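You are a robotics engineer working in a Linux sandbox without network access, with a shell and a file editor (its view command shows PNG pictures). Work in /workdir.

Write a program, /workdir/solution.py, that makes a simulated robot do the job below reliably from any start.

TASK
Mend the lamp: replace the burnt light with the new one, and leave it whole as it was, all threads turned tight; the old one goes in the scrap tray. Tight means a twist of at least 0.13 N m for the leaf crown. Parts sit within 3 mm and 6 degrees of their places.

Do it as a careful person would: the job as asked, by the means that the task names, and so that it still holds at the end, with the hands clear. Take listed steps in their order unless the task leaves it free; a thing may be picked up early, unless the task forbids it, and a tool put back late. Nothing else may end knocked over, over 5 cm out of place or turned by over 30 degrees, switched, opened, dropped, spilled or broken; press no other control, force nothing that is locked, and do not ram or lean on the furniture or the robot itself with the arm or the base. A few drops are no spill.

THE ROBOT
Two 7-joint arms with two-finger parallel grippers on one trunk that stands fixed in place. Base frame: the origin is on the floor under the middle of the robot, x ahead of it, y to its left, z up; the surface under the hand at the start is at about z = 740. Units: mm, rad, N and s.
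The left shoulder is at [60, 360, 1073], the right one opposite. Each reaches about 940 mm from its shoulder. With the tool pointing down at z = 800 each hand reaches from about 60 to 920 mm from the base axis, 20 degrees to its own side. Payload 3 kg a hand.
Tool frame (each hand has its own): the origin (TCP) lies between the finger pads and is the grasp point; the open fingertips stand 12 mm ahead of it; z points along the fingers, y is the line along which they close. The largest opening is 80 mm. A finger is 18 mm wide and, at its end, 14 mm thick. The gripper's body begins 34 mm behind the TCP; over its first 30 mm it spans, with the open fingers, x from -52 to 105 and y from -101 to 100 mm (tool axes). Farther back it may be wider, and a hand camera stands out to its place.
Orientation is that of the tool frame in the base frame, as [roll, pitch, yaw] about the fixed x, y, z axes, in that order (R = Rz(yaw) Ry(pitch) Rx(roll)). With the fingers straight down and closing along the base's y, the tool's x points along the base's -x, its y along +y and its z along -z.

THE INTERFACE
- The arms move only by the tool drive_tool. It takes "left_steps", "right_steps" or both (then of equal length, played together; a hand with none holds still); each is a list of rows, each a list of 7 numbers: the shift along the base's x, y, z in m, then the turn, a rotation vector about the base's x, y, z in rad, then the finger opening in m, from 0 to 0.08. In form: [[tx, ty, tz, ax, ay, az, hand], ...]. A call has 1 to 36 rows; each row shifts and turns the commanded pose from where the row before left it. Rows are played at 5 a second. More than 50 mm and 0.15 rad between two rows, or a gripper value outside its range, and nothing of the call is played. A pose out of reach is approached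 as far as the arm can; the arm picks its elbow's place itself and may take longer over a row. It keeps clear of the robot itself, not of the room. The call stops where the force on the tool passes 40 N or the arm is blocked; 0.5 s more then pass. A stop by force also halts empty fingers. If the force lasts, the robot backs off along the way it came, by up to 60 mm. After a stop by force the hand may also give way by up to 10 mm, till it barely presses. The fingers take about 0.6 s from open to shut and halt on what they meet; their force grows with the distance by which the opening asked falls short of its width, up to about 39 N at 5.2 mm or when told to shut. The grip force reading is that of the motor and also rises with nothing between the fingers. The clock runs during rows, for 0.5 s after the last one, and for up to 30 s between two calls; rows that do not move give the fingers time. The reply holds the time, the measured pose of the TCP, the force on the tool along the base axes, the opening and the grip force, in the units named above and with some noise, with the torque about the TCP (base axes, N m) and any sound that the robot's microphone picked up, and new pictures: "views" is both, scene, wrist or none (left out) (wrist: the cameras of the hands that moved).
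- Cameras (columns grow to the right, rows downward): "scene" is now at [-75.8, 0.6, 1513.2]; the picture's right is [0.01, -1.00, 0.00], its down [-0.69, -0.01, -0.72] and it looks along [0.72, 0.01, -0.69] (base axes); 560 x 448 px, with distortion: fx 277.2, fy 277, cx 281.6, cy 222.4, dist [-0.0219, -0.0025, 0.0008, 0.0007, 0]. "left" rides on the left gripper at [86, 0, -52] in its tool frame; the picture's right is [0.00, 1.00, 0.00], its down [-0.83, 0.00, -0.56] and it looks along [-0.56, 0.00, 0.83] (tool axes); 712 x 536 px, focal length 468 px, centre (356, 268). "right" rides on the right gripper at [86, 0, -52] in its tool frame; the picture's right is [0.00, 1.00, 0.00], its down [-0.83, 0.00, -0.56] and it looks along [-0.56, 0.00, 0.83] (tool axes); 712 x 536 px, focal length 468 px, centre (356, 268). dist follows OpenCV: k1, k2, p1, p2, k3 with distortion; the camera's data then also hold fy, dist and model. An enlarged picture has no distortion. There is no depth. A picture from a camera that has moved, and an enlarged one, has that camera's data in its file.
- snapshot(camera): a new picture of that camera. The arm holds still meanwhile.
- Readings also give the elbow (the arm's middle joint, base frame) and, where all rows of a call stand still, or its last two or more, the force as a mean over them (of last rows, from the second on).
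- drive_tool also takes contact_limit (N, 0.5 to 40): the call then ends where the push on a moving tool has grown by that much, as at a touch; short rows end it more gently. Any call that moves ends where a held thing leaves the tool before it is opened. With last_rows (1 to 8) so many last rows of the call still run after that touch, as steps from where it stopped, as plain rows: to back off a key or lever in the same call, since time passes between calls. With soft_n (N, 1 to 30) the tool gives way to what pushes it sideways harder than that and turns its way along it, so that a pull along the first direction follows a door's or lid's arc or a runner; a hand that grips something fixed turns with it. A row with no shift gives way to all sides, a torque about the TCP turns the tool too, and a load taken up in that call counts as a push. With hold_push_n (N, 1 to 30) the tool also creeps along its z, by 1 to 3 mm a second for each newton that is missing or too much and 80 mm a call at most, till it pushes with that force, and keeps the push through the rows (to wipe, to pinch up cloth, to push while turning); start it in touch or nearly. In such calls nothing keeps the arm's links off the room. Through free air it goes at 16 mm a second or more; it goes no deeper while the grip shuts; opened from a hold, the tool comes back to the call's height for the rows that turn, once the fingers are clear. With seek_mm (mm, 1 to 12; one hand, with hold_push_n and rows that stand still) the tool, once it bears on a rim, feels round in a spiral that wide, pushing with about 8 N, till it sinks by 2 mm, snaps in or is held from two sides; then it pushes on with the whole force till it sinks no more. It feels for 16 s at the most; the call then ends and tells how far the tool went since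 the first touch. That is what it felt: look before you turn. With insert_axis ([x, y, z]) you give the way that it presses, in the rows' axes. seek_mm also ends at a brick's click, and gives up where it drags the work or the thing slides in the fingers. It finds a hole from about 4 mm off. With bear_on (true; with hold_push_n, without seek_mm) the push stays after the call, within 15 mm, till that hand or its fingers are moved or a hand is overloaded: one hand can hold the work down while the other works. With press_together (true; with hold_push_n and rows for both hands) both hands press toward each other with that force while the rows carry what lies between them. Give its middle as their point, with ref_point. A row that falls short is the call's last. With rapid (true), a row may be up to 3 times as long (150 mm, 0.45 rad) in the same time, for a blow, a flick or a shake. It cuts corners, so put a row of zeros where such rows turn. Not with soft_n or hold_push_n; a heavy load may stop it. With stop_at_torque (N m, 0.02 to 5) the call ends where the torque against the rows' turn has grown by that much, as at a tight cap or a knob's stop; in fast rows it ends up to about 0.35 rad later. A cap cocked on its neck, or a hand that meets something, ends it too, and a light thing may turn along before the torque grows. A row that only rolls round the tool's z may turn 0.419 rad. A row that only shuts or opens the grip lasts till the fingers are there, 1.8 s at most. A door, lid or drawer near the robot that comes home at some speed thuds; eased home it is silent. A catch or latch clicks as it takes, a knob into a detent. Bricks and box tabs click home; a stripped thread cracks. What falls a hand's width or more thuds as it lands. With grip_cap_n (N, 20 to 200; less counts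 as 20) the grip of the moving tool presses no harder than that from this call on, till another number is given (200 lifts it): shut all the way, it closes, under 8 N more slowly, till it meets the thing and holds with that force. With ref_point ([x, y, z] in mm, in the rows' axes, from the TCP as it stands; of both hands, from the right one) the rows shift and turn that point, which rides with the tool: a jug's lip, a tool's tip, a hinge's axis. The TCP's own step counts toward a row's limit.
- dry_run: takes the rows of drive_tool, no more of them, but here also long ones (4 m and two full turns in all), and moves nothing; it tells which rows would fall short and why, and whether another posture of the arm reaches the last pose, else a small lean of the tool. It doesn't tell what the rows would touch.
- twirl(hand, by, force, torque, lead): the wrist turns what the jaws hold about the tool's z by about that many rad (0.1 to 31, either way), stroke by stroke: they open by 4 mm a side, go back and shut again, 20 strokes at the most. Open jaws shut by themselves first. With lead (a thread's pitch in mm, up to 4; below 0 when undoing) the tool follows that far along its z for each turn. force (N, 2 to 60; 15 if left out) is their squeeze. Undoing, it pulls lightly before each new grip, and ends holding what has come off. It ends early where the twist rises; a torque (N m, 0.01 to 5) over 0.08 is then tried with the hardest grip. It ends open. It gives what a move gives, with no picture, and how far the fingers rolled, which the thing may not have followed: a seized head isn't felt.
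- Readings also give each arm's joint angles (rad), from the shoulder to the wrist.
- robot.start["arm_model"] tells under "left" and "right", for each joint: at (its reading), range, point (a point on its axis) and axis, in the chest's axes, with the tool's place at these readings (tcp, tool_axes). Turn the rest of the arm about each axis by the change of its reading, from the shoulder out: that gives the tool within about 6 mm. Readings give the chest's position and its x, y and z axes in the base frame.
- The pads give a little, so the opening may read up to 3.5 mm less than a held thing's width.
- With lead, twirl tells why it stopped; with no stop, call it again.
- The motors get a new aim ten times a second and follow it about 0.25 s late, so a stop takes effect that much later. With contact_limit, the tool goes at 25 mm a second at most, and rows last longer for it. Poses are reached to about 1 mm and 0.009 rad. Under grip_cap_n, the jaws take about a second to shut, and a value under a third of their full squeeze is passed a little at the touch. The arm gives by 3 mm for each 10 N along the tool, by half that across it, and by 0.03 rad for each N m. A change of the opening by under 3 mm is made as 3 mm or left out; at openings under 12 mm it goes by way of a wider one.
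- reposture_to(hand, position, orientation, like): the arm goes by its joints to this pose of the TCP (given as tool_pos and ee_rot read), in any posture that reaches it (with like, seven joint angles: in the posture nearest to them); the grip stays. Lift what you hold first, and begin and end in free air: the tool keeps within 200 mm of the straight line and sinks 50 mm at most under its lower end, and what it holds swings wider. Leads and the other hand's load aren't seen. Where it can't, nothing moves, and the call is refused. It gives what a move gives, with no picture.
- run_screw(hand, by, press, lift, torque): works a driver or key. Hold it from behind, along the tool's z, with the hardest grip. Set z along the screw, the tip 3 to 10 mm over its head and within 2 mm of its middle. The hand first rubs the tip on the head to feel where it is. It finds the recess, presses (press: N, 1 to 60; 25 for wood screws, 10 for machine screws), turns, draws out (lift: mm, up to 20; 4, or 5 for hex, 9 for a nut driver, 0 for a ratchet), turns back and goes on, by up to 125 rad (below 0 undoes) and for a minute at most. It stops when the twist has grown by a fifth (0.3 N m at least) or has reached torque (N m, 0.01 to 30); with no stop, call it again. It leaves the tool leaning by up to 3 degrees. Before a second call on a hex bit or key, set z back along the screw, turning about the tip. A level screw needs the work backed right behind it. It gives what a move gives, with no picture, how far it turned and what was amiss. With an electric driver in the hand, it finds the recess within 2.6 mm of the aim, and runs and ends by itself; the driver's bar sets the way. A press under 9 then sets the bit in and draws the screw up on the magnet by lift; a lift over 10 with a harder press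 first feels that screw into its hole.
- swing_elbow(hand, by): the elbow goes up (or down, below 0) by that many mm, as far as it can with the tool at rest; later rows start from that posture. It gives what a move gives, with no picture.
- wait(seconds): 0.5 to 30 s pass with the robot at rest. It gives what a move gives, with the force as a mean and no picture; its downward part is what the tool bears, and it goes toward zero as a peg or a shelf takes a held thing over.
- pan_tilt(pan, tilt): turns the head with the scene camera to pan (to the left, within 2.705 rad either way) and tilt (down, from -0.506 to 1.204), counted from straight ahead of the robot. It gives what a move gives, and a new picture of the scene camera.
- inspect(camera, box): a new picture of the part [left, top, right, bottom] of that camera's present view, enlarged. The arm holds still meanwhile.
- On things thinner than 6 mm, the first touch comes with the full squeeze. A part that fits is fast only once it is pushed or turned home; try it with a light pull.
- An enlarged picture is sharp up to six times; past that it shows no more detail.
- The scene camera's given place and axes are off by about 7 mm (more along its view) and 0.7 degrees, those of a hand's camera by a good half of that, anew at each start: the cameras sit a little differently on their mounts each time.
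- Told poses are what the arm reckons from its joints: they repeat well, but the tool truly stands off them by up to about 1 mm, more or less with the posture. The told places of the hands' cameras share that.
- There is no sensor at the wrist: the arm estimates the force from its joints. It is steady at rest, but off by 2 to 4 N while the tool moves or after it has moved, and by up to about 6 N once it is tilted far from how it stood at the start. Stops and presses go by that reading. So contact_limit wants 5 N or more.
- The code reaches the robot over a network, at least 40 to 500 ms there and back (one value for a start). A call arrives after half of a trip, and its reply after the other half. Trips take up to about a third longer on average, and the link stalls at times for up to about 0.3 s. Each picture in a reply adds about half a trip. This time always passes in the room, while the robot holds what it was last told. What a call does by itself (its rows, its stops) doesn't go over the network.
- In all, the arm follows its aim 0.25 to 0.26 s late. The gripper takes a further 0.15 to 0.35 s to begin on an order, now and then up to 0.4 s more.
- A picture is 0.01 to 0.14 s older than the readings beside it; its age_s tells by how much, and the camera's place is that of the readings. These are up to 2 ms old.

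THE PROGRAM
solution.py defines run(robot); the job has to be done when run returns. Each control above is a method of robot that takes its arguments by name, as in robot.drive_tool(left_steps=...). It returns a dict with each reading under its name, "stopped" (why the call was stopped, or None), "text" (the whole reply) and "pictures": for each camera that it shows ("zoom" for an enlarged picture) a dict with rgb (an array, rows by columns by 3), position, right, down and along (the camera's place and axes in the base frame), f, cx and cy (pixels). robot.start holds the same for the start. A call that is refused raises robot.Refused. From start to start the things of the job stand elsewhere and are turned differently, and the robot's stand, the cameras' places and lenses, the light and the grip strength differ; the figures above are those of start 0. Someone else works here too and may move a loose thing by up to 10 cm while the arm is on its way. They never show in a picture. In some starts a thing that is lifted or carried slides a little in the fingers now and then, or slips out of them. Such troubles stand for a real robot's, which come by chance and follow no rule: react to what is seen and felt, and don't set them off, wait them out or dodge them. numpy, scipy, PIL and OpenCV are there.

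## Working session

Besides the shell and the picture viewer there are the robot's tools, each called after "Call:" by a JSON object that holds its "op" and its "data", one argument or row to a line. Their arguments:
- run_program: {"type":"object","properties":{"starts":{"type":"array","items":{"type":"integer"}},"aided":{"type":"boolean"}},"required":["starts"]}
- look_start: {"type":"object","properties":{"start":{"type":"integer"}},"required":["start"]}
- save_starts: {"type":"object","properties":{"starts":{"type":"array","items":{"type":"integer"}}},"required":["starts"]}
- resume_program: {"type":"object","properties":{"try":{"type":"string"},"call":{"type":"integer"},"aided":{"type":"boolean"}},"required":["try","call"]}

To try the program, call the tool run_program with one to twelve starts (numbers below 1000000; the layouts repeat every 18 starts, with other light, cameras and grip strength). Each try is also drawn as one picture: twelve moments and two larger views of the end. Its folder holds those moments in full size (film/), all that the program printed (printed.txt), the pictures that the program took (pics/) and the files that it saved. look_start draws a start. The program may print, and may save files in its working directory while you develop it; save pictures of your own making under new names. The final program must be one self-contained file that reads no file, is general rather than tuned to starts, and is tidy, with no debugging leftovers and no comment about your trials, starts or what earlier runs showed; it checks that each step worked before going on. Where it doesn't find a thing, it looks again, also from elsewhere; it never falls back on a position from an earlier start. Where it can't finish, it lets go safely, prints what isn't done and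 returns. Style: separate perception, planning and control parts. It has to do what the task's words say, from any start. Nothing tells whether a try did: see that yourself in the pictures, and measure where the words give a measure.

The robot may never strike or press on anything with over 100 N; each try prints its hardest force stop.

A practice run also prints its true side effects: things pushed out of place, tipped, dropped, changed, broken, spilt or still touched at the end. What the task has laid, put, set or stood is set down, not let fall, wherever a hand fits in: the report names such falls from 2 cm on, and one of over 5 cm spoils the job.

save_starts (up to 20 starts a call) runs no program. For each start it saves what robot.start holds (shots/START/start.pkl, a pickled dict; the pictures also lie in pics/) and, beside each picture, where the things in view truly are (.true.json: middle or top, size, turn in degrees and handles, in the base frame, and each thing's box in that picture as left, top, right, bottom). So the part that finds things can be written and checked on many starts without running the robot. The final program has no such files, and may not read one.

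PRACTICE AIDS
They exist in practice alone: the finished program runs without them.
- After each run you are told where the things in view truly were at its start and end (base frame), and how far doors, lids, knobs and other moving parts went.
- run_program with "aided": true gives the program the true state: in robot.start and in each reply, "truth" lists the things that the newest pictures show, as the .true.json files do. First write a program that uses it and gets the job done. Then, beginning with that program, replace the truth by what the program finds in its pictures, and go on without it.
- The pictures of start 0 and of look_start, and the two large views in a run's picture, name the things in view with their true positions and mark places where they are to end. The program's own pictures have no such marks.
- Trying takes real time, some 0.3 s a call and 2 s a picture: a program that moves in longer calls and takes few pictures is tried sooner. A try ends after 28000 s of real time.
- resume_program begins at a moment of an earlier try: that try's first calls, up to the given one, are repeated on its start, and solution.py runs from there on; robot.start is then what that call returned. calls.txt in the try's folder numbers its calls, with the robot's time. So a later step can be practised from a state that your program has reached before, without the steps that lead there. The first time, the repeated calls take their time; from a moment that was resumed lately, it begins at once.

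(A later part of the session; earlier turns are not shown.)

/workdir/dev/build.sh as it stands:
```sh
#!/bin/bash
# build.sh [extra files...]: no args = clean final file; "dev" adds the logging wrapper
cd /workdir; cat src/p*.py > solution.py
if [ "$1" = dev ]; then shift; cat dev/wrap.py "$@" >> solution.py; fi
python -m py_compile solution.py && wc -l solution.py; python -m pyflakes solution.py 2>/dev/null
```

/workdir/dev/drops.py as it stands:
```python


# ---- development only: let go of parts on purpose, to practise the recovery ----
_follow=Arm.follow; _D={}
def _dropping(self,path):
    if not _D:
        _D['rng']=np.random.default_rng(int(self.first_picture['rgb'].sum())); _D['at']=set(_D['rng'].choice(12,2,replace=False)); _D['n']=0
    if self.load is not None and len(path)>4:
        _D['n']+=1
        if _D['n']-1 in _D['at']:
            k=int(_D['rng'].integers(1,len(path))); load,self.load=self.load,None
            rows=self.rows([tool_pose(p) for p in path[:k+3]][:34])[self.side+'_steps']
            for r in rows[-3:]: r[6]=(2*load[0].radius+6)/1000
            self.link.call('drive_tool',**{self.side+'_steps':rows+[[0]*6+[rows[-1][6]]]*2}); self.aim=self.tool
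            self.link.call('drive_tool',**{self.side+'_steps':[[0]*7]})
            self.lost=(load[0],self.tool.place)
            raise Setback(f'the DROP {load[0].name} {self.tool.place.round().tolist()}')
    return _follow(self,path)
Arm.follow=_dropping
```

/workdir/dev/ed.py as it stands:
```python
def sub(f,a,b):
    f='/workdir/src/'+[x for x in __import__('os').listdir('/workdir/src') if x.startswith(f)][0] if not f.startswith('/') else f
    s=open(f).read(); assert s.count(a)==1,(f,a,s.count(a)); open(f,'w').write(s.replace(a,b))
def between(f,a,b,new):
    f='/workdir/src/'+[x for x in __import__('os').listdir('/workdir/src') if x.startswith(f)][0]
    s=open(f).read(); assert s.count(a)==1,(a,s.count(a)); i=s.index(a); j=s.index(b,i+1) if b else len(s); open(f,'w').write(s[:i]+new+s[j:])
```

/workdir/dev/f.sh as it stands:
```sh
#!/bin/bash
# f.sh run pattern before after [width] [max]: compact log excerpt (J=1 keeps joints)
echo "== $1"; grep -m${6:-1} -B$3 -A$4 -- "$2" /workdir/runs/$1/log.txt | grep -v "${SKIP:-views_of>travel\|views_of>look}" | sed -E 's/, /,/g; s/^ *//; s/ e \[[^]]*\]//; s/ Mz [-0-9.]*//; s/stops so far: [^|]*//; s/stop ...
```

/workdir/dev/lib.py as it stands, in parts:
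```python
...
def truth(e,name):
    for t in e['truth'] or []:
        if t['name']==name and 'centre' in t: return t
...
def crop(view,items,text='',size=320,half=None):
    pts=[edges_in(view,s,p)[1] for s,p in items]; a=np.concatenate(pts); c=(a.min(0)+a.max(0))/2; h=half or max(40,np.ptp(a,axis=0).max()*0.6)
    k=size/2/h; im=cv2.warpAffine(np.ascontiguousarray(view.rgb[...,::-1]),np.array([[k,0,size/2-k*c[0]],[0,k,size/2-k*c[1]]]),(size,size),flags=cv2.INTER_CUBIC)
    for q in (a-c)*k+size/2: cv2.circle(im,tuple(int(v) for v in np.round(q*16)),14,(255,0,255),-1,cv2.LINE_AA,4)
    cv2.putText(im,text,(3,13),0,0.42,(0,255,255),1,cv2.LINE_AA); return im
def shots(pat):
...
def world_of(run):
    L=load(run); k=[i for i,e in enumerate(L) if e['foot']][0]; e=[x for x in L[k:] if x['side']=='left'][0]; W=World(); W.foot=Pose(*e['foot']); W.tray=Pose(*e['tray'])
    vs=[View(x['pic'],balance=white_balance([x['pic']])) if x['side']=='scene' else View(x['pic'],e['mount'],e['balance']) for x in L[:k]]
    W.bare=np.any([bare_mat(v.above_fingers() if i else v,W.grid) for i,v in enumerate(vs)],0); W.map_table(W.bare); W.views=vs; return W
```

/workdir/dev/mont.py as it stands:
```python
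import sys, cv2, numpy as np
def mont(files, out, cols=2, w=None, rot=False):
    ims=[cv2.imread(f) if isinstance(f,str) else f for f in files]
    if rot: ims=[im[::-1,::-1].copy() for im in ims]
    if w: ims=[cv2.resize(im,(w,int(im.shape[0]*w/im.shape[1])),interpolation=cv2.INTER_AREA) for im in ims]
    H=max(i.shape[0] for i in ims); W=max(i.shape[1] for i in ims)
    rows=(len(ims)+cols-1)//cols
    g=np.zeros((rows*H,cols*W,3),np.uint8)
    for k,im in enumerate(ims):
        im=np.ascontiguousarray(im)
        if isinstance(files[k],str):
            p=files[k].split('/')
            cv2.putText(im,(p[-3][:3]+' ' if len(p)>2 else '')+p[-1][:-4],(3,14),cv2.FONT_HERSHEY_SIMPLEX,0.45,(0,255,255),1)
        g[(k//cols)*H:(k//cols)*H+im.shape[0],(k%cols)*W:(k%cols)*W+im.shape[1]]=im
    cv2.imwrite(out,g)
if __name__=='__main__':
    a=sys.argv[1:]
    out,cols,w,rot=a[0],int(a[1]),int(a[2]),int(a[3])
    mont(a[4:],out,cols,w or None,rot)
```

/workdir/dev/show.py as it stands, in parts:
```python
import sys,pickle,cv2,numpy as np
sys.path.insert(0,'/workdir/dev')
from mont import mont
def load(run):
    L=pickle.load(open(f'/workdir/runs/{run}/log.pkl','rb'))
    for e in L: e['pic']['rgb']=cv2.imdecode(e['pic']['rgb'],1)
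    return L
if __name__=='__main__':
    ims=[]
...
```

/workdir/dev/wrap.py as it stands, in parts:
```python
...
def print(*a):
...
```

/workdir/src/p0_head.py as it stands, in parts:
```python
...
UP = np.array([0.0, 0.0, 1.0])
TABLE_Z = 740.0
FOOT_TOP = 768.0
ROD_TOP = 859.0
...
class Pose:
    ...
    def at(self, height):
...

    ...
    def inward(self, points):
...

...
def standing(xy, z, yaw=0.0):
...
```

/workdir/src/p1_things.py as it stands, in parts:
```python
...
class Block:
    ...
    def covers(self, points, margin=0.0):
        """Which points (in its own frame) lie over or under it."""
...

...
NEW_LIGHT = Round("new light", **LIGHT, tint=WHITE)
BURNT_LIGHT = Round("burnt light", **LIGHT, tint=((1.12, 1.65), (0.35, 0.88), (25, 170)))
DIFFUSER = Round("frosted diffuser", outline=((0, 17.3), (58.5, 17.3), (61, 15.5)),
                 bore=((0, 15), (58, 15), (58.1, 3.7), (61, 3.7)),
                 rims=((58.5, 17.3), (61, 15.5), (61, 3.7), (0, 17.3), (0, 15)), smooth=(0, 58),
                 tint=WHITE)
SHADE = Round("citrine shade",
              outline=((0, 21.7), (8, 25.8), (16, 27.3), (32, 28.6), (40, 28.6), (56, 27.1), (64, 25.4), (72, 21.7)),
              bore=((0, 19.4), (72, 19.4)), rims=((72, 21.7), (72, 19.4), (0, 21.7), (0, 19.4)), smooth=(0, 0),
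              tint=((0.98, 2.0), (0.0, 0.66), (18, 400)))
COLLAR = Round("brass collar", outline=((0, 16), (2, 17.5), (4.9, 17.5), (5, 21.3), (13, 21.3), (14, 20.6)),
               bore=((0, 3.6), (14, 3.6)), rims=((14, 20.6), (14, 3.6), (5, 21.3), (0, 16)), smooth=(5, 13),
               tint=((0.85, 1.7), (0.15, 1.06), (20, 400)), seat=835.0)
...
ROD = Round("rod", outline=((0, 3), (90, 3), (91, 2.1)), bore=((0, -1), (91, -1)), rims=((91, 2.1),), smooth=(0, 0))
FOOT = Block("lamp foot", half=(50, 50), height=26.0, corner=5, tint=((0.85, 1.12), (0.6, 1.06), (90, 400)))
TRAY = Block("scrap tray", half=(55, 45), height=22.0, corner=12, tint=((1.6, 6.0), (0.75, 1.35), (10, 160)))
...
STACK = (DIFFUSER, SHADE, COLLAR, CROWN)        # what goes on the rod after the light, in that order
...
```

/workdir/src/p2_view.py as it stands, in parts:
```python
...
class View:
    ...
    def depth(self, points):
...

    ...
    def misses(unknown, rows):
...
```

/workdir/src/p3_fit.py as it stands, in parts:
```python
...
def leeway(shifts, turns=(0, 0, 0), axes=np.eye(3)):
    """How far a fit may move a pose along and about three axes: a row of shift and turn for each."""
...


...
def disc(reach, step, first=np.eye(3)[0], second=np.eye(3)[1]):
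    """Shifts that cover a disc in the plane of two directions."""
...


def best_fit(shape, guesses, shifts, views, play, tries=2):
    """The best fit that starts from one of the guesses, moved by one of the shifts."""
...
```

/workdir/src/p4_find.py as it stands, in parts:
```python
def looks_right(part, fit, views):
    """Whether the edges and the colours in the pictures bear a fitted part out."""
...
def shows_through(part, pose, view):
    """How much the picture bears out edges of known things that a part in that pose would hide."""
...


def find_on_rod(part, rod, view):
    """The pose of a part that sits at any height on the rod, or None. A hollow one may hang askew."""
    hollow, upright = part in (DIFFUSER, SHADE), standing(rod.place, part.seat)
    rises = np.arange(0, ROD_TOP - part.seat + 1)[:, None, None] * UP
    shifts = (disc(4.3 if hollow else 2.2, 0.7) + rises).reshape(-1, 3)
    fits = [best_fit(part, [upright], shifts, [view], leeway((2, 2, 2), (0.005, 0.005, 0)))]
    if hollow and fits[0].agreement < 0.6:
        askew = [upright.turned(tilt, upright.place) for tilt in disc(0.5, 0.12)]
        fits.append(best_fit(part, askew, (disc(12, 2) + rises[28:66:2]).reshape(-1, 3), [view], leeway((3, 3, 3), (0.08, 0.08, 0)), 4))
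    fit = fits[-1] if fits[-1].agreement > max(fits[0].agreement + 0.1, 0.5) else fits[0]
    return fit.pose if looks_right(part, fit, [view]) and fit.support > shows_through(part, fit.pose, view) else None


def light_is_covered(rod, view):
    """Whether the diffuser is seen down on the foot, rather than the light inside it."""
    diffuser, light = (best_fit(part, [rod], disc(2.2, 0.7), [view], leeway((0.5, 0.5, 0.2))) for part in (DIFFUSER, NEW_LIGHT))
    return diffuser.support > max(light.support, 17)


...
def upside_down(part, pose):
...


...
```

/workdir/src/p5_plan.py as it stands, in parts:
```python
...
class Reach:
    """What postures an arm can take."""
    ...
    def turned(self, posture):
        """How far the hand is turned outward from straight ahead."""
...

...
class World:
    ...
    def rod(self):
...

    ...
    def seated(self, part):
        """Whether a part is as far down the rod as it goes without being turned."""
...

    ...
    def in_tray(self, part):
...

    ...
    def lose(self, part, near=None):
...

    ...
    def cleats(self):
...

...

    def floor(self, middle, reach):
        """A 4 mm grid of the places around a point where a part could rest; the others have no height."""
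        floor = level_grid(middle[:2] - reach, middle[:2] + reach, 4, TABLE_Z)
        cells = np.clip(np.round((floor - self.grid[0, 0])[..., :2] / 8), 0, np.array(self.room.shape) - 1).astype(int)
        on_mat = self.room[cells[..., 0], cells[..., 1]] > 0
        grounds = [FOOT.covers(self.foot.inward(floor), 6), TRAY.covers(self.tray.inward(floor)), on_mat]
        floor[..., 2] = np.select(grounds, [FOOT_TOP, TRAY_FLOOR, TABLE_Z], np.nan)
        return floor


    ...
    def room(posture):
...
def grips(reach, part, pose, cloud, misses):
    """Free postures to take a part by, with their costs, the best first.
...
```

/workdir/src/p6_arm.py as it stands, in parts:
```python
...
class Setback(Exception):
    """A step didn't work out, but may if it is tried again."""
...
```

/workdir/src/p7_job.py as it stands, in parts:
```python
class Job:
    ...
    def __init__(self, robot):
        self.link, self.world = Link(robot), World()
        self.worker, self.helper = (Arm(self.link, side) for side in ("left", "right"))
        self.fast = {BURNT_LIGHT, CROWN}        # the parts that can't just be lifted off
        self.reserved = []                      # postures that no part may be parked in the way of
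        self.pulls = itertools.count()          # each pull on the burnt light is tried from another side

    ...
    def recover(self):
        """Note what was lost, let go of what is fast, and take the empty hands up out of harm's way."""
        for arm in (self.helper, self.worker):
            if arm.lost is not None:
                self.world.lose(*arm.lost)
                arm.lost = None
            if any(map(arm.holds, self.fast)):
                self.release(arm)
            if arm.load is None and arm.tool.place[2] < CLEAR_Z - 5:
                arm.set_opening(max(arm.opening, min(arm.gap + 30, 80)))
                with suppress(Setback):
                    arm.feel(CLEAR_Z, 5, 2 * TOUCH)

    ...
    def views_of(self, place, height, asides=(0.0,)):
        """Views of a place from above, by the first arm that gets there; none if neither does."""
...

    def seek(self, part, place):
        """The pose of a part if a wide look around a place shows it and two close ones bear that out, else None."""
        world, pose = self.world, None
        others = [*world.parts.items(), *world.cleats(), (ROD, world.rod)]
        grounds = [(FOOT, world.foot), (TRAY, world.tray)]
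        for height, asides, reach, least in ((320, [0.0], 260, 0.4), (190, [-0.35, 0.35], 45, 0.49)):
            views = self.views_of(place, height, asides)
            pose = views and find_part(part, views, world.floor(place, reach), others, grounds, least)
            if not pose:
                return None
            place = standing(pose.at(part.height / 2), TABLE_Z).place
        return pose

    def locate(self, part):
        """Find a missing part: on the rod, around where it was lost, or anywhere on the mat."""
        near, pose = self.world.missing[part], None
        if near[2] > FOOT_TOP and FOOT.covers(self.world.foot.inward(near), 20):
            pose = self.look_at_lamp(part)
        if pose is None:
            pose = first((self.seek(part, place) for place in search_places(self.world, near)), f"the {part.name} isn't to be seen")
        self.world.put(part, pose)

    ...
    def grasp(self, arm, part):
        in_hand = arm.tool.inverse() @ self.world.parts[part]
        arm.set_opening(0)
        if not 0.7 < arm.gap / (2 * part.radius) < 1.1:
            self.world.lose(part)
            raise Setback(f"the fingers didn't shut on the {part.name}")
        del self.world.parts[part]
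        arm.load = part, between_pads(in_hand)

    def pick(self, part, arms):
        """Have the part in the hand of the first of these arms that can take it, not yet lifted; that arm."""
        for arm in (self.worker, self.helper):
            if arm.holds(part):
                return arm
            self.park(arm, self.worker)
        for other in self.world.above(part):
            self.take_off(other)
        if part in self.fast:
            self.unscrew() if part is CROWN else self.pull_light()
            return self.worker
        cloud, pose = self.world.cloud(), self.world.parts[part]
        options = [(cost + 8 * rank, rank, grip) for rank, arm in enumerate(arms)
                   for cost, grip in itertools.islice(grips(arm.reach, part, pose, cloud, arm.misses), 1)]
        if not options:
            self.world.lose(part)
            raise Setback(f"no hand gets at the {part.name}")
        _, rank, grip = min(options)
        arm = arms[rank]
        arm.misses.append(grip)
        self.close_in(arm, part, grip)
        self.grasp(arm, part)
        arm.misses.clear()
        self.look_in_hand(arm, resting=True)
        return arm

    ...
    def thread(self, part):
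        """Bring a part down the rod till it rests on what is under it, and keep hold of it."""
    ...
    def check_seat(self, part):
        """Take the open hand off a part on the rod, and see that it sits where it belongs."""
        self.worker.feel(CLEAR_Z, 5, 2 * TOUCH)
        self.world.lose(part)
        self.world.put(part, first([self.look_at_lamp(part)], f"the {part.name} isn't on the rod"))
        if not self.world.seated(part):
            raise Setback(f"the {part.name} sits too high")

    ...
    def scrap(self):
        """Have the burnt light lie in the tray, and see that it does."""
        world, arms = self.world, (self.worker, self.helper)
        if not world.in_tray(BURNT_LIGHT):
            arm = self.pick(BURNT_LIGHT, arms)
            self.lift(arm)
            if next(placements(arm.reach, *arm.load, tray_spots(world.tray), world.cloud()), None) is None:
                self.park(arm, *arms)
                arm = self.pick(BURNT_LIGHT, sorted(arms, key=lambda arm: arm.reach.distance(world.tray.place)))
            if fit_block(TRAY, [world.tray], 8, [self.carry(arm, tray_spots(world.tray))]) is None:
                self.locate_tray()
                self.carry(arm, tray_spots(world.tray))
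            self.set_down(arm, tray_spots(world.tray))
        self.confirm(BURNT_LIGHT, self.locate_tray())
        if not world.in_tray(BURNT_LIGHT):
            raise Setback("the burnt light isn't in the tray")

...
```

```bash
cd /workdir/dev && cat > e1.py <<'EOF'
from ed import *
sub('p5','''    def floor(self, middle, reach):''','''    def room_at(self, places):
        cells = np.clip(np.round((places - self.grid[0, 0])[..., :2] / 8), 0, np.array(self.room.shape) - 1).astype(int)
        return self.room[cells[..., 0], cells[..., 1]]

    def floor(self, middle, reach):''')
sub('p5','''        cells = np.clip(np.round((floor - self.grid[0, 0])[..., :2] / 8), 0, np.array(self.room.shape) - 1).astype(int)
        on_mat = self.room[cells[..., 0], cells[..., 1]] > 0
        grounds = [FOOT.covers(self.foot.inward(floor), 6), TRAY.covers(self.tray.inward(floor)), on_mat]
''','''        grounds = [FOOT.covers(self.foot.inward(floor), 6), TRAY.covers(self.tray.inward(floor)), self.room_at(floor) > 0]
''')
between('p7','    def seek(self, part, place):','    def locate(self','''    def seek(self, part, place):
        """The pose of a part if a wide look around a place shows it and two close ones bear that out, else None."""
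        world = self.world
        find = partial(find_part, part, others=[*world.parts.items(), *world.cleats(), (ROD, world.rod)],
                       grounds=[(FOOT, world.foot), (TRAY, world.tray)])
        views = self.views_of(place, 320)
        pose = find(views, world.floor(place, 260), least=0.4) if views else None
        if pose is None:
            return None
        place = standing(pose.at(part.height / 2), TABLE_Z).place
        views = self.views_of(place, 190, [-0.35, 0.35])
        least = 0.47 if world.room_at(place) > 30 else 0.66     # what borders the mat may pass for a part
        return find(views, world.floor(place, 45), least=least) if views else None

''')
between('p4','def find_on_rod(','def light_is_covered','''def find_on_rod(part, rod, view):
    """The pose of a part that sits at any height on the rod or hangs askew on its tip, or None."""
    hollow, upright = part in (DIFFUSER, SHADE), standing(rod.place, part.seat)
    rises = np.arange(0, ROD_TOP - part.seat + 1)[:, None, None] * UP
    shifts = disc(4.3 if hollow else 2.2, 0.7) + rises
    fit = best_fit(part, [upright], shifts.reshape(-1, 3), [view], leeway((2, 2, 2), (0.005, 0.005, 0)))
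    if fit.agreement < 0.55:
        guesses = [upright.turned(tilt, upright.place) for tilt in disc(0.56, 0.135)]
        shifts = disc(12, 2) + rises[-round(part.height) - 3::2]
        askew = best_fit(part, guesses, shifts.reshape(-1, 3), [view], leeway((3, 3, 3), (0.08, 0.08, 0)), 4)
        fit = askew if askew.agreement > max(fit.agreement + 0.1, 0.55) else fit
    return fit.pose if looks_right(part, fit, [view]) and fit.support > shows_through(part, fit.pose, view) else None


''')
sub('p7','''        self.reserved = [] ''','''        self.fallen = set()                     # the parts that fell, and haven't been taken up since
        self.reserved = [] ''')
sub('p7','''                self.world.lose(*arm.lost)
''','''                self.world.lose(*arm.lost)
                self.fallen.add(arm.lost[0])
''')
sub('p7','''        del self.world.parts[part]
''','''        del self.world.parts[part]
        self.fallen.discard(part)
''')
between('p7','''        cloud, pose = self.world.cloud(), self.world.parts[part]
''','''        arm.misses.append(grip)''','''        arm, grip = self.best_grip(part, arms)
        if arm is None:
            self.world.lose(part)
            raise Setback(f"no hand gets at the {part.name}")
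''')
sub('p7','''    def pick(self, part, arms):''','''    def best_grip(self, part, arms):
        """The arm and the posture to take a part by, preferring the earlier arms; None twice if there is no way."""
        cloud, pose = self.world.cloud(), self.world.parts[part]
        options = [(cost + 8 * rank, rank, arm, grip) for rank, arm in enumerate(arms)
                   for cost, grip in itertools.islice(grips(arm.reach, part, pose, cloud, arm.misses), 1)]
        return min(options)[2:] if options else (None, None)

    def needs_retaking(self, part):
        """Whether a part fell to where it is, and can be taken up and set down properly."""
        return part in self.fallen and self.best_grip(part, (self.worker, self.helper))[0] is not None

    def pick(self, part, arms):''')
sub('p7','''        if not world.in_tray(BURNT_LIGHT):
            arm =''','''        if not world.in_tray(BURNT_LIGHT) or self.needs_retaking(BURNT_LIGHT):
            arm =''')
sub('p7','''        if not self.world.seated(part):
            self.thread(part)''','''        if not self.world.seated(part) or self.needs_retaking(part):
            self.thread(part)''')
EOF
python e1.py; cd /workdir; cat > dev/t_rod2.py <<'EOF'
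from lib import *
from multiprocessing import Pool
order=[NEW_LIGHT,*STACK]
def one(run):
  out=[]
  for e in shots(run):
    if 'look_at_lamp' not in e['tag']: continue
    v=e['view']; rod=standing(e['foot'].place,FOOT_TOP)
    on=[p for p in order+[BURNT_LIGHT] if truth(e,p.name) and np.hypot(*(np.array(truth(e,p.name)['centre'])-rod.place)[:2])<16 and truth(e,p.name)['foot_top_z'][0]<862]
    kn=[q for q in e['parts'] if np.hypot(*(e['parts'][q].place-rod.place)[:2])<13]
    nxt=[q for q in order if q not in kn and not (q is NEW_LIGHT and BURNT_LIGHT in kn)]
    for p in nxt[:2]+[BURNT_LIGHT]*(not on):
        q=find_on_rod(p,rod,v); t=truth(e,p.name)
        if q and p in on: v.known[p]=q
        out.append((run,e['i'],p.name,p in on,q is not None,q and t and np.round(q.at(p.height/2)-t['centre'],1).tolist(),q and round(np.degrees(q.tilt)),t and t['tilt']))
  return out
if __name__=='__main__':
    R=sum(Pool(2).map(one,[f.split('/')[1] for p in sys.argv[1:] for f in glob.glob(f'runs/{p}')],1),[])
    print(len(R))
    for r in R:
        if r[3]!=r[4] or r[4] and (r[6]>3 or max(map(abs,r[5]))>3.5): print(*r)
EOF
timeout 560 python dev/t_rod2.py '023*'
```

```text
96
023_start22 55 new light True True [0.1, -0.5, -1.0] 32 32
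023_start22 81 new light True True [0.2, 0.1, -1.3] 31 32
023_start22 111 new light True True [0.4, -0.5, -1.4] 31 32
023_start22 139 new light True True [0.2, -0.3, -0.9] 32 32
```

```bash
cd /workdir; python - <<'EOF'
import sys; sys.path.insert(0,'dev')
from lib import *
run,i='023_start22',55
e=[e for e in shots(run) if e['i']==i][0]; rod=standing(e['foot'].place,FOOT_TOP)
p=find_on_rod(NEW_LIGHT,rod,e['view'])
W=world_of(run); W.parts=e['parts']|{NEW_LIGHT:p}
for s in('left','right'): print(next(grips(Reach(s),NEW_LIGHT,p,W.cloud(),[]),None))
EOF
dev/build.sh dev dev/drops.py
```

```text
(np.float64(0.05181788630501327), array([791.35, 157.92, 870.92,  -0.18,  -0.  ]))
None
1992 solution.py
```

Call:
{"op": "run_program", "data": {
  "starts": [20,22,40,41,42,43,44,45,46,48,49,50],
  "aided": true
}}

```text
start 20: the program ran to its end; ended at 765 s after 447 calls; force stops 0; side effects: none; picture: runs/024_start20/film.png
truly, at the start (base frame, mm): citrine shade middle [685.0, 110.0, 804.0], turned -90.0 degrees; brass collar middle [685.0, 110.0, 842.0], turned -90.0 degrees; new light middle [752.0, -86.0, 748.0], turned 58.0 degrees; leaf crown middle [685.0, 110.0, 871.0], turned -90.0 degrees; scrap tray top [644.0, -128.0, 744.0], turned 126.0 degrees; scrap tray middle [644.0, -128.0, 751.0], turned 126.0 degrees; marble lamp foot middle [685.0, 110.0, 800.0], turned -90.0 degrees
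truly, at the end (base frame, mm): 
316 DROP burnt light [543.0, -84.0, 898.0]; 375 DROP new light [694.0, 78.0, 900.0]; 759 done: the lamp is mended;

start 22: the program ran to its end; ended at 878 s after 525 calls; force stops 0; side effects: none; picture: runs/024_start22/film.png
truly, at the start (base frame, mm): citrine shade middle [785.0, 160.0, 804.0], turned -90.0 degrees; brass collar middle [785.0, 160.0, 842.0], turned -90.0 degrees; new light middle [645.0, 48.0, 748.0], turned 108.0 degrees; leaf crown middle [785.0, 160.0, 871.0], turned -90.0 degrees; scrap tray top [775.0, -90.0, 744.0], turned -90.0 degrees; scrap tray middle [775.0, -90.0, 751.0], turned -90.0 degrees
truly, at the end (base frame, mm): citrine shade middle [786.0, 160.0, 804.0], turned -90.0 degrees; brass collar middle [785.0, 159.0, 842.0], turned -90.0 degrees; leaf crown middle [785.0, 160.0, 871.0], turned 20.0 degrees; burnt light middle [776.0, -90.0, 752.0], turned -45.0 degrees; scrap tray top [776.0, -91.0, 744.0], turned -90.0 degrees
321 DROP new light [782.0, 161.0, 891.0]; 436 frosted diffuser slipped out of the hand; 552 DROP frosted diffuser [730.0, 452.0, 841.0]; 871 done: the lamp is mended;

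start 40: the program ran to its end; ended at 718 s after 436 calls; force stops 0; side effects: none; picture: runs/024_start40/film.png
truly, at the start (base frame, mm): citrine shade middle [785.0, 160.0, 804.0], turned -90.0 degrees; brass collar middle [785.0, 160.0, 842.0], turned -90.0 degrees; new light middle [645.0, 48.0, 748.0], turned 108.0 degrees; leaf crown middle [785.0, 160.0, 871.0], turned -90.0 degrees; scrap tray top [775.0, -90.0, 744.0], turned -90.0 degrees; scrap tray middle [775.0, -90.0, 751.0], turned -90.0 degrees; marble lamp foot middle [785.0, 160.0, 800.0], turned -90.0 degrees
truly, at the end (base frame, mm): citrine shade middle [786.0, 159.0, 804.0], turned -91.0 degrees; brass collar middle [785.0, 159.0, 842.0], turned -92.0 degrees; leaf crown middle [785.0, 160.0, 871.0], turned 15.0 degrees; burnt light middle [776.0, -90.0, 752.0], turned -45.0 degrees; scrap tray top [775.0, -90.0, 744.0], turned -90.0 degrees
316 DROP new light [762.0, 145.0, 929.0]; 347 DROP new light [653.0, 48.0, 800.0]; 538 leaf crown isn't where it was; 712 done: the lamp is mended;

start 41: the program ran to its end; ended at 854 s after 474 calls; force stops 0; side effects: none; picture: runs/024_start41/film.png
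truly, at the start (base frame, mm): citrine shade middle [735.0, 110.0, 804.0], turned -90.0 degrees; brass collar middle [735.0, 110.0, 842.0], turned -90.0 degrees; new light middle [754.0, -18.0, 748.0], turned 24.0 degrees; leaf crown middle [735.0, 110.0, 871.0], turned -90.0 degrees; scrap tray top [725.0, -140.0, 744.0], turned -90.0 degrees; scrap tray middle [725.0, -140.0, 751.0], turned -90.0 degrees; marble lamp foot middle [735.0, 110.0, 800.0], turned -90.0 degrees
truly, at the end (base frame, mm): citrine shade middle [735.0, 109.0, 804.0], turned -92.0 degrees; brass collar middle [735.0, 109.0, 842.0], turned -90.0 degrees; leaf crown middle [735.0, 110.0, 871.0], turned -50.0 degrees; burnt light middle [726.0, -141.0, 752.0], turned 43.0 degrees; scrap tray top [725.0, -140.0, 744.0], turned -90.0 degrees
138 leaf crown slipped out of the hand; 395 DROP burnt light [585.0, -44.0, 898.0]; 444 new light isn't where it was; 532 DROP frosted diffuser [734.0, 109.0, 931.0]; 848 done: the lamp is mended;

start 42: the program ran to its end; ended at 993 s after 535 calls; force stops 0; side effects: none; picture: runs/024_start42/film.png
truly, at the start (base frame, mm): citrine shade middle [635.0, 160.0, 804.0], turned -90.0 degrees; brass collar middle [635.0, 160.0, 842.0], turned -90.0 degrees; new light middle [523.0, 114.0, 748.0], turned 66.0 degrees; leaf crown middle [635.0, 160.0, 871.0], turned -90.0 degrees; scrap tray top [519.0, -16.0, 744.0], turned -107.0 degrees; scrap tray middle [519.0, -16.0, 751.0], turned -107.0 degrees; marble lamp foot middle [635.0, 160.0, 800.0], turned -90.0 degrees
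truly, at the end (base frame, mm): citrine shade middle [635.0, 158.0, 804.0], turned -92.0 degrees; brass collar middle [635.0, 159.0, 842.0], turned -90.0 degrees; leaf crown middle [635.0, 160.0, 871.0], turned 58.0 degrees; burnt light middle [520.0, -14.0, 752.0], turned 20.0 degrees; scrap tray top [519.0, -16.0, 744.0], turned -107.0 degrees
182 DROP leaf crown [571.0, 291.0, 819.0]; 243 leaf crown didn't come to rest where it should; 358 DROP frosted diffuser [603.0, 37.0, 906.0]; 987 done: the lamp is mended;

start 43: the program ran to its end; ended at 702 s after 453 calls; force stops 0; side effects: none; picture: runs/024_start43/film.png
truly, at the start (base frame, mm): citrine shade middle [685.0, 10.0, 804.0], turned -90.0 degrees; brass collar middle [685.0, 10.0, 842.0], turned -90.0 degrees; new light middle [596.0, 124.0, 748.0], turned -78.0 degrees; leaf crown middle [685.0, 10.0, 871.0], turned -90.0 degrees; scrap tray top [675.0, -240.0, 744.0], turned -90.0 degrees; scrap tray middle [675.0, -240.0, 751.0], turned -90.0 degrees; marble lamp foot middle [685.0, 10.0, 800.0], turned -90.0 degrees
truly, at the end (base frame, mm): citrine shade middle [684.0, 10.0, 804.0], turned -91.0 degrees; brass collar middle [684.0, 10.0, 847.0], turned -154.0 degrees; leaf crown middle [560.0, -123.0, 762.0], turned 175.0 degrees; burnt light middle [674.0, -250.0, 752.0], turned -32.0 degrees; scrap tray top [675.0, -241.0, 744.0], turned -90.0 degrees
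144 DROP leaf crown [594.0, -99.0, 815.0]; 173 leaf crown isn't where it was; 538 DROP brass collar [683.0, 10.0, 892.0]; 590 brass collar sits too high; 596 brass collar has moved; 617 brass collar sits too high; 623 brass collar has moved; 695 not done: put on the brass collar; screw the leaf crown tigh;

start 44: the program ran to its end; ended at 1824 s after 998 calls; force stops 0; side effects: none; picture: runs/024_start44/film.png
truly, at the start (base frame, mm): citrine shade middle [635.0, 160.0, 804.0], turned -90.0 degrees; brass collar middle [635.0, 160.0, 842.0], turned -90.0 degrees; new light middle [675.0, 40.0, 748.0], turned -130.0 degrees; leaf crown middle [635.0, 160.0, 871.0], turned -90.0 degrees; scrap tray top [598.0, -68.0, 744.0], turned 178.0 degrees; marble lamp foot middle [635.0, 160.0, 800.0], turned -90.0 degrees; scrap tray middle [598.0, -68.0, 751.0], turned 178.0 degrees
truly, at the end (base frame, mm): citrine shade middle [636.0, 159.0, 804.0], turned -93.0 degrees; brass collar middle [635.0, 159.0, 842.0], turned -95.0 degrees; leaf crown middle [635.0, 160.0, 871.0], turned -73.0 degrees; burnt light middle [597.0, -67.0, 752.0], turned -50.0 degrees; scrap tray top [598.0, -69.0, 744.0], turned 178.0 degrees
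161 DROP leaf crown [589.0, 251.0, 876.0]; 324 DROP citrine shade [707.0, 308.0, 896.0]; 415 frosted diffuser slipped out of the hand; 590 burnt light didn't come out; 841 frosted diffuser isn't where it was; 1229 leaf crown doesn't go down the rod; 1402 leaf crown doesn't go down the rod; 1817 done: the lamp is mended;

start 45: the program ran to its end; ended at 559 s after 283 calls; force stops 0; side effects: pine burnt was dropped, not set down; picture: runs/024_start45/film.png
truly, at the start (base frame, mm): citrine shade middle [735.0, 110.0, 804.0], turned -90.0 degrees; brass collar middle [735.0, 110.0, 842.0], turned -90.0 degrees; new light middle [821.0, 6.0, 748.0], turned -62.0 degrees; leaf crown middle [735.0, 110.0, 871.0], turned -90.0 degrees; scrap tray top [704.0, -53.0, 744.0], turned -89.0 degrees; scrap tray middle [704.0, -53.0, 751.0], turned -89.0 degrees; marble lamp foot middle [735.0, 110.0, 800.0], turned -90.0 degrees
truly, at the end (base frame, mm): frosted diffuser middle [634.0, 355.0, 770.0], turned -73.0 degrees; citrine shade middle [538.0, -76.0, 776.0], turned -112.0 degrees; brass collar middle [730.0, 284.0, 747.0], turned -76.0 degrees; new light middle [821.0, 6.0, 748.0], turned -62.0 degrees; leaf crown middle [586.0, 188.0, 762.0], turned 151.0 degrees; burnt light middle [711.0, 15.0, 754.0], turned -137.0 degrees; scrap tray top [704.0, -55.0, 744.0], turned -87.0 degrees
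363 DROP burnt light [652.0, 32.0, 890.0]; 379 setback: no hand gets at the burnt light; 401 setback: no hand gets at the burnt light; 544 not done: put the burnt light in the scrap tray; fit the new;

start 46: the program ran to its end; ended at 755 s after 397 calls; force stops 0; side effects: none; picture: runs/024_start46/film.png
truly, at the start (base frame, mm): citrine shade middle [785.0, 160.0, 804.0], turned -90.0 degrees; brass collar middle [785.0, 160.0, 842.0], turned -90.0 degrees; new light middle [835.0, 42.0, 748.0], turned -44.0 degrees; leaf crown middle [785.0, 160.0, 871.0], turned -90.0 degrees; scrap tray top [676.0, -25.0, 744.0], turned -130.0 degrees; scrap tray middle [676.0, -25.0, 751.0], turned -130.0 degrees
truly, at the end (base frame, mm): citrine shade middle [785.0, 160.0, 804.0], turned -90.0 degrees; brass collar middle [785.0, 160.0, 842.0], turned -90.0 degrees; leaf crown middle [785.0, 160.0, 871.0], turned 20.0 degrees; burnt light middle [677.0, -24.0, 752.0], turned -80.0 degrees; scrap tray top [676.0, -26.0, 744.0], turned -130.0 degrees
333 DROP burnt light [687.0, 73.0, 856.0]; 369 DROP burnt light [684.0, 26.0, 801.0]; 749 done: the lamp is mended;

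start 48: the program ran to its end; ended at 961 s after 451 calls; force stops 0; side effects: none; picture: runs/024_start48/film.png
truly, at the start (base frame, mm): citrine shade middle [735.0, 60.0, 804.0], turned -90.0 degrees; brass collar middle [735.0, 60.0, 842.0], turned -90.0 degrees; new light middle [714.0, -68.0, 748.0], turned -120.0 degrees; leaf crown middle [735.0, 60.0, 871.0], turned -90.0 degrees; scrap tray top [669.0, -157.0, 744.0], turned -1.0 degrees; scrap tray middle [669.0, -157.0, 751.0], turned -1.0 degrees; marble lamp foot middle [735.0, 60.0, 800.0], turned -90.0 degrees
truly, at the end (base frame, mm): citrine shade middle [735.0, 60.0, 804.0], turned -92.0 degrees; brass collar middle [735.0, 60.0, 842.0], turned -91.0 degrees; leaf crown middle [735.0, 60.0, 871.0], turned 16.0 degrees; burnt light middle [672.0, -155.0, 752.0], turned -121.0 degrees; scrap tray top [676.0, -161.0, 744.0], turned -5.0 degrees
368 left arm fell short; 379 DROP burnt light [658.0, -12.0, 860.0]; 414 hand met something on its way to the burnt light; 475 DROP burnt light [644.0, -59.0, 829.0]; 518 hand met something on its way to the burnt light; 592 new light has moved; 954 done: the lamp is mended;

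start 49: the program ran to its end; ended at 917 s after 526 calls; force stops 0; side effects: none; picture: runs/024_start49/film.png
truly, at the start (base frame, mm): citrine shade middle [635.0, 160.0, 804.0], turned -90.0 degrees; brass collar middle [635.0, 160.0, 842.0], turned -90.0 degrees; new light middle [687.0, 60.0, 748.0], turned 112.0 degrees; leaf crown middle [635.0, 160.0, 871.0], turned -90.0 degrees; scrap tray top [508.0, 22.0, 744.0], turned 142.0 degrees; scrap tray middle [508.0, 22.0, 751.0], turned 142.0 degrees; marble lamp foot middle [635.0, 160.0, 800.0], turned -90.0 degrees
truly, at the end (base frame, mm): citrine shade middle [635.0, 160.0, 804.0], turned -94.0 degrees; brass collar middle [635.0, 161.0, 842.0], turned -91.0 degrees; leaf crown middle [635.0, 160.0, 871.0], turned -102.0 degrees; burnt light middle [508.0, 22.0, 752.0], turned 63.0 degrees; scrap tray top [508.0, 22.0, 744.0], turned 142.0 degrees
167 DROP leaf crown [626.0, 181.0, 906.0]; 485 DROP frosted diffuser [632.0, 160.0, 932.0]; 664 leaf crown isn't where it was; 704 leaf crown didn't come to rest where it should; 711 leaf crown didn't come to rest where it should; 911 done: the lamp is mended;

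start 50: the program ran to its end; ended at 933 s after 482 calls; force stops 0; side effects: none; picture: runs/024_start50/film.png
truly, at the start (base frame, mm): citrine shade middle [785.0, 60.0, 804.0], turned -90.0 degrees; brass collar middle [785.0, 60.0, 842.0], turned -90.0 degrees; new light middle [659.0, -77.0, 748.0], turned 96.0 degrees; leaf crown middle [785.0, 60.0, 871.0], turned -90.0 degrees; scrap tray top [775.0, -190.0, 744.0], turned -90.0 degrees; marble lamp foot middle [785.0, 60.0, 800.0], turned -90.0 degrees
truly, at the end (base frame, mm): citrine shade middle [786.0, 58.0, 804.0], turned -91.0 degrees; brass collar middle [786.0, 59.0, 842.0], turned -93.0 degrees; leaf crown middle [785.0, 60.0, 871.0], turned 7.0 degrees; burnt light middle [776.0, -190.0, 752.0], turned 73.0 degrees; scrap tray top [775.0, -190.0, 744.0], turned -90.0 degrees
226 DROP citrine shade [753.0, 236.0, 839.0]; 399 DROP burnt light [674.0, 116.0, 929.0]; 425 hand met something on its way to the burnt light; 738 leaf crown isn't where it was; 926 done: the lamp is mended;
```

```bash
cd /workdir; grep -A75 "DROP brass" runs/024_start43/log.txt | grep "SEE\|PRINT\|thread>feel" | grep -v "sight_foot" | sed -E 's/, /,/g; s/^ *SEE //; s/ e \[.*//' | cut -c1-120 | head -16; grep -m1 -B130 "doesn't go down" runs/024_start44/log.txt | grep "SEE\|PRINT\|thread>feel" | grep -v "sight_foot" | sed -E 's/, /,/g; s/^ *SEE //; s/ e \[.*//' | cut -c1-120 | head -16; dev/f.sh 024_start42 "didn't come to rest" 5 0 140 1; dev/f.sh 024_start49 "didn't come to rest" 5 0 140 1
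```

```text
PRINT setback: the DROP brass collar [683.0,10.0,892.0]
find_on_rod brass collar None ag [0.58] 0.1s
find_part brass collar [535.9,23.1,740.2] tilt 0.0  ERR [0.9,0.1] z 740.0 tilt 180 ag [0.43] 5.0s
find_part brass collar [533.8,23.5,737.9] tilt 0.0  ERR [-1.2,0.5] z 740.0 tilt 180 ag [0.5] 5.5s
find_again brass collar [535.1,22.9,737.8] tilt 0.1  ERR [0.1,-0.1] z 740.0 tilt 180 ag [0.64] 0.1s
pose_in_hand brass collar [535.6,23.3,737.9] tilt 0.2  ERR [0.6,-0.7] z 740.0 tilt 180 ag [0.37] 0.5s
pose_in_hand brass collar [684.7,10.2,872.6] tilt 0.4  ERR [0.7,-0.8] z 875.0 tilt 180 ag [0.42] 0.7s
#353 581 l thread>feel [683.7,9.9,857.5] -0.51 0.202
#354 583 l thread>feel [683.8,10.2,857.3] -0.51 0.206
find_on_rod brass collar [683.4,12.9,841.2] tilt 0.2  ERR [-0.6,2.9] z 840.0 tilt 180 ag [0.62] 0.1s
PRINT setback: the brass collar sits too high
find_again brass collar [686.3,8.8,840.8] tilt 0.2  ERR [2.3,-1.2] z 840.0 tilt 180 ag [0.56] 0.1s
PRINT setback: the brass collar has moved
find_again brass collar [686.5,10.5,840.4] tilt 0.3  ERR [2.5,0.5] z 840.0 tilt 180 ag [0.66] 0.1s
pose_in_hand brass collar [687.5,10.5,837.0] tilt 2.0  ERR [1.7,0.5] z 840.0 tilt 180 ag [0.44] 0.6s
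#375 607 l thread>feel [682.5,10.1,860.6] 0.01 0.249
pose_in_hand leaf crown [558.4,307.2,740.0] tilt 0.1  ERR [-2.6,-0.8] z 740.0 tilt 0 ag [0.35] 0.3s
pose_in_hand leaf crown [631.6,157.8,872.5] tilt 0.2  ERR [0.7,1.9] z 873.0 tilt 1 ag [0.59] 0.4s
#554 1090 l thread>feel [631.4,156.9,875.4] -2.02 0.002
#555 1092 l thread>feel [631.5,157.0,875.4] -2.02 0.002
pose_in_hand leaf crown [631.6,157.6,858.9] tilt 0.3  ERR [-0.3,1.7] z 859.0 tilt 0 ag [0.59] 0.4s
#559 1097 l thread>feel [631.6,156.9,875.3] -2.02 0.002
#560 1098 l thread>feel [631.7,156.9,875.3] -2.02 0.002
pose_in_hand leaf crown [631.8,157.4,858.9] tilt 0.5  ERR [-0.2,1.6] z 859.0 tilt 0 ag [0.6] 0.4s
#564 1103 l thread>feel [633.3,156.7,875.2] -2.02 0.002
#565 1105 l thread>feel [633.3,156.7,875.2] -2.02 0.002
pose_in_hand leaf crown [633.6,157.0,858.8] tilt 0.5  ERR [0.7,1.2] z 859.0 tilt 0 ag [0.61] 0.4s
#569 1110 l thread>feel [632.5,157.9,875.1] -2.02 0.002
#570 1112 l thread>feel [632.5,157.9,875.0] -2.02 0.002
pose_in_hand leaf crown [632.6,158.4,858.9] tilt 0.5  ERR [-0.3,1.5] z 859.0 tilt 0 ag [0.6] 0.4s
#574 1116 l thread>feel [631.7,158.1,875.1] -2.02 0.002
#575 1118 l thread>feel [631.7,158.1,875.1] -2.02 0.002
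== 024_start42
#125 PIC 21 take_off>park>carry>look_in_hand>look
SEE pose_in_hand leaf crown [602.6,326.4,791.4] tilt 27.2  ERR [-0.1,-0.5] z 779.0 tilt 7 ag [0.34] 0.3s
#127 240 l set_down>travel [598.6,331.9,767.0] -0.06 0.036 F [0.8,-1.7,0.3] g 25.3 
#128 242 l set_down>feel [598.2,331.8,764.6] -0.06 0.036 F [0.5,-0.9,0.2] g 25.3 row 3: TOUCHQ [-0.222,0.564,0.229,2.234,-0.372,0.34,-2.878]
#129 243 l set_down>feel [598.2,331.9,764.5] -0.06 0.036 F [0.7,-1.1,1.2] g 25.3 row 3: TOUCHQ [-0.222,0.564,0.23,2.234,-0.374,0.34,-2.876] 
PRINT setback: the leaf crown didn't come to rest where it should
== 024_start49
#420 PIC 77 screw_on>thread>fetch>park>carry>look_in_hand>look
SEE pose_in_hand leaf crown [650.8,419.8,790.4] tilt 32.6  ERR [1.1,0.6] z 779.0 tilt 6 ag [0.36] 0.3s
#422 701 l set_down>travel [647.6,427.3,768.6] 0.11 0.046 F [-1.9,0.8,-0.3] g 25.8 
#423 702 l set_down>feel [647.4,427.6,765.0] 0.11 0.047 F [-0.6,-0.7,0.7] g 25.8 row 4: TOUCHQ [-0.602,0.712,0.452,2.026,-0.625,0.489,-2.728
#424 704 l set_down>feel [647.3,427.7,764.9] 0.11 0.045 F [-0.6,-0.6,0.4] g 25.8 row 3: TOUCHQ [-0.602,0.712,0.452,2.026,-0.625,0.489,-2.728
PRINT setback: the leaf crown didn't come to rest where it should
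```

```bash
cd /workdir; python - <<'EOF'
import cv2,glob,numpy as np,sys
sys.path.insert(0,'dev')
from show import load
f=sorted(glob.glob('/workdir/runs/024_start20/film/*.png'))[-1]
a=cv2.imread(f)[:,70:570]; a=cv2.resize(a,(376,301))
L=load('024_start20'); b=cv2.resize(np.ascontiguousarray(L[-2]['pic']['rgb'][...,::-1]),(400,301))
L=load('024_start45'); c=cv2.resize(np.ascontiguousarray(L[-1]['pic']['rgb'][...,::-1]),(400,301))
cv2.imwrite('pics/m.png',np.hstack([a,b,c]))
EOF
```

```text
(no output)
```

View /workdir/pics/m.png

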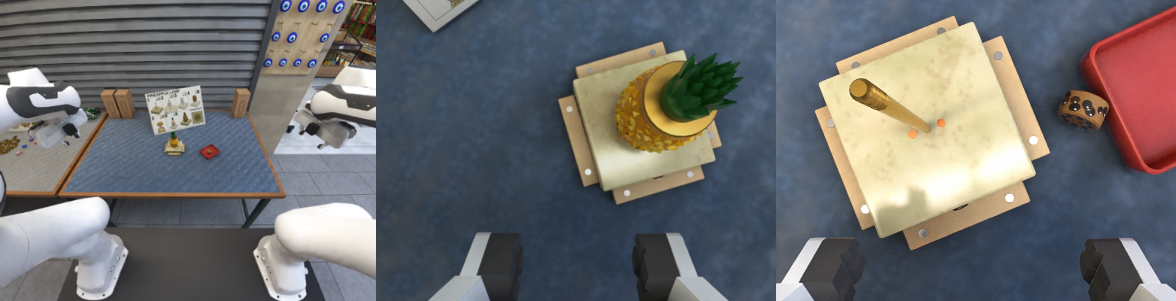

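```bash
cd /workdir; grep "SEE sight_foot\|SEE find_foot\|SEE find_on_rod" runs/024_start44/log.txt | sed -E 's/, /,/g; s/^ *SEE //; s/ tilt.*ERR/ E/; s/ z .*ag/ /; s/lamp foot //' | cut -c1-100 | head -24; python - <<'EOF'
import sys; sys.path.insert(0,'dev')
from lib import *
ims=[]
for e in shots('024_start43'):
    t=truth(e,COLLAR.name)
    if t and t['tilt']==180 and t['foot_top_z'][0]<745 and len(ims)<4 and e['view'].depth(np.array(t['centre']))<260:
        p=upside_down(COLLAR,standing(t['centre'],740)); f=best_fit(COLLAR,[p],disc(3,0.5),[e['view']],leeway((1,1,0.2)))
        ims.append(crop(e['view'],[(COLLAR,f.pose)],f"{e['i']} {f.agreement:.2f}",300))
cv2.imwrite('pics/m.png',np.hstack(ims))
EOF
```

```text
find_foot [634.9,159.4,740.0] E [-0.1,-0.6]  [] 2.8s
sight_foot [635.7,158.8,740.0] E [0.7,-1.2]  [] 0.1s
sight_foot [634.9,160.1,740.0] E [-0.1,0.1]  [] 0.1s
sight_foot [635.4,160.4,740.0] E [0.4,0.4]  [] 0.1s
sight_foot [635.1,159.6,740.0] E [0.1,-0.4]  [] 0.1s
sight_foot [633.2,162.4,740.0] E [-1.8,3.4]  [] 0.1s
sight_foot [633.8,158.2,740.0] E [-1.2,-0.8]  [] 0.1s
sight_foot [633.6,157.5,740.0] E [-2.4,-1.5]  [] 0.1s
find_on_rod new light [634.0,157.2,768.1] E [-2.0,-1.8]  [0.67] 0.1s
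sight_foot [634.0,158.0,740.0] E [-2.0,-1.0]  [] 0.1s
sight_foot [632.2,157.9,740.0] E [-3.8,-1.1]  [] 0.1s
find_on_rod frosted diffuser [632.2,157.5,766.9] E [-3.8,-1.5]  [0.76] 0.6s
sight_foot [635.2,158.7,740.0] E [-0.8,-0.3]  [] 0.1s
sight_foot [631.9,158.6,740.0] E [-4.1,-0.4]  [] 0.2s
find_on_rod citrine shade [633.6,157.4,767.1] E [-3.4,-0.5]  [0.86] 0.5s
sight_foot [635.0,158.7,740.0] E [-1.0,-0.3]  [] 0.1s
sight_foot [632.1,157.7,740.0] E [-3.9,-1.3]  [] 0.2s
find_on_rod brass collar [631.9,156.8,833.8] E [-3.1,-2.2]  [0.79] 0.1s
sight_foot [635.9,156.9,740.0] E [-0.1,-2.1]  [] 0.1s
sight_foot [636.3,159.7,740.0] E [0.3,0.7]  [] 0.1s
sight_foot [632.1,158.1,740.0] E [-3.9,-0.9]  [] 0.2s
find_on_rod leaf crown None ag [0.65] 0.6s
sight_foot [636.0,159.7,740.0] E [-0.0,0.7]  [] 0.1s
sight_foot [636.1,159.9,740.0] E [0.1,0.9]  [] 0.1s
```

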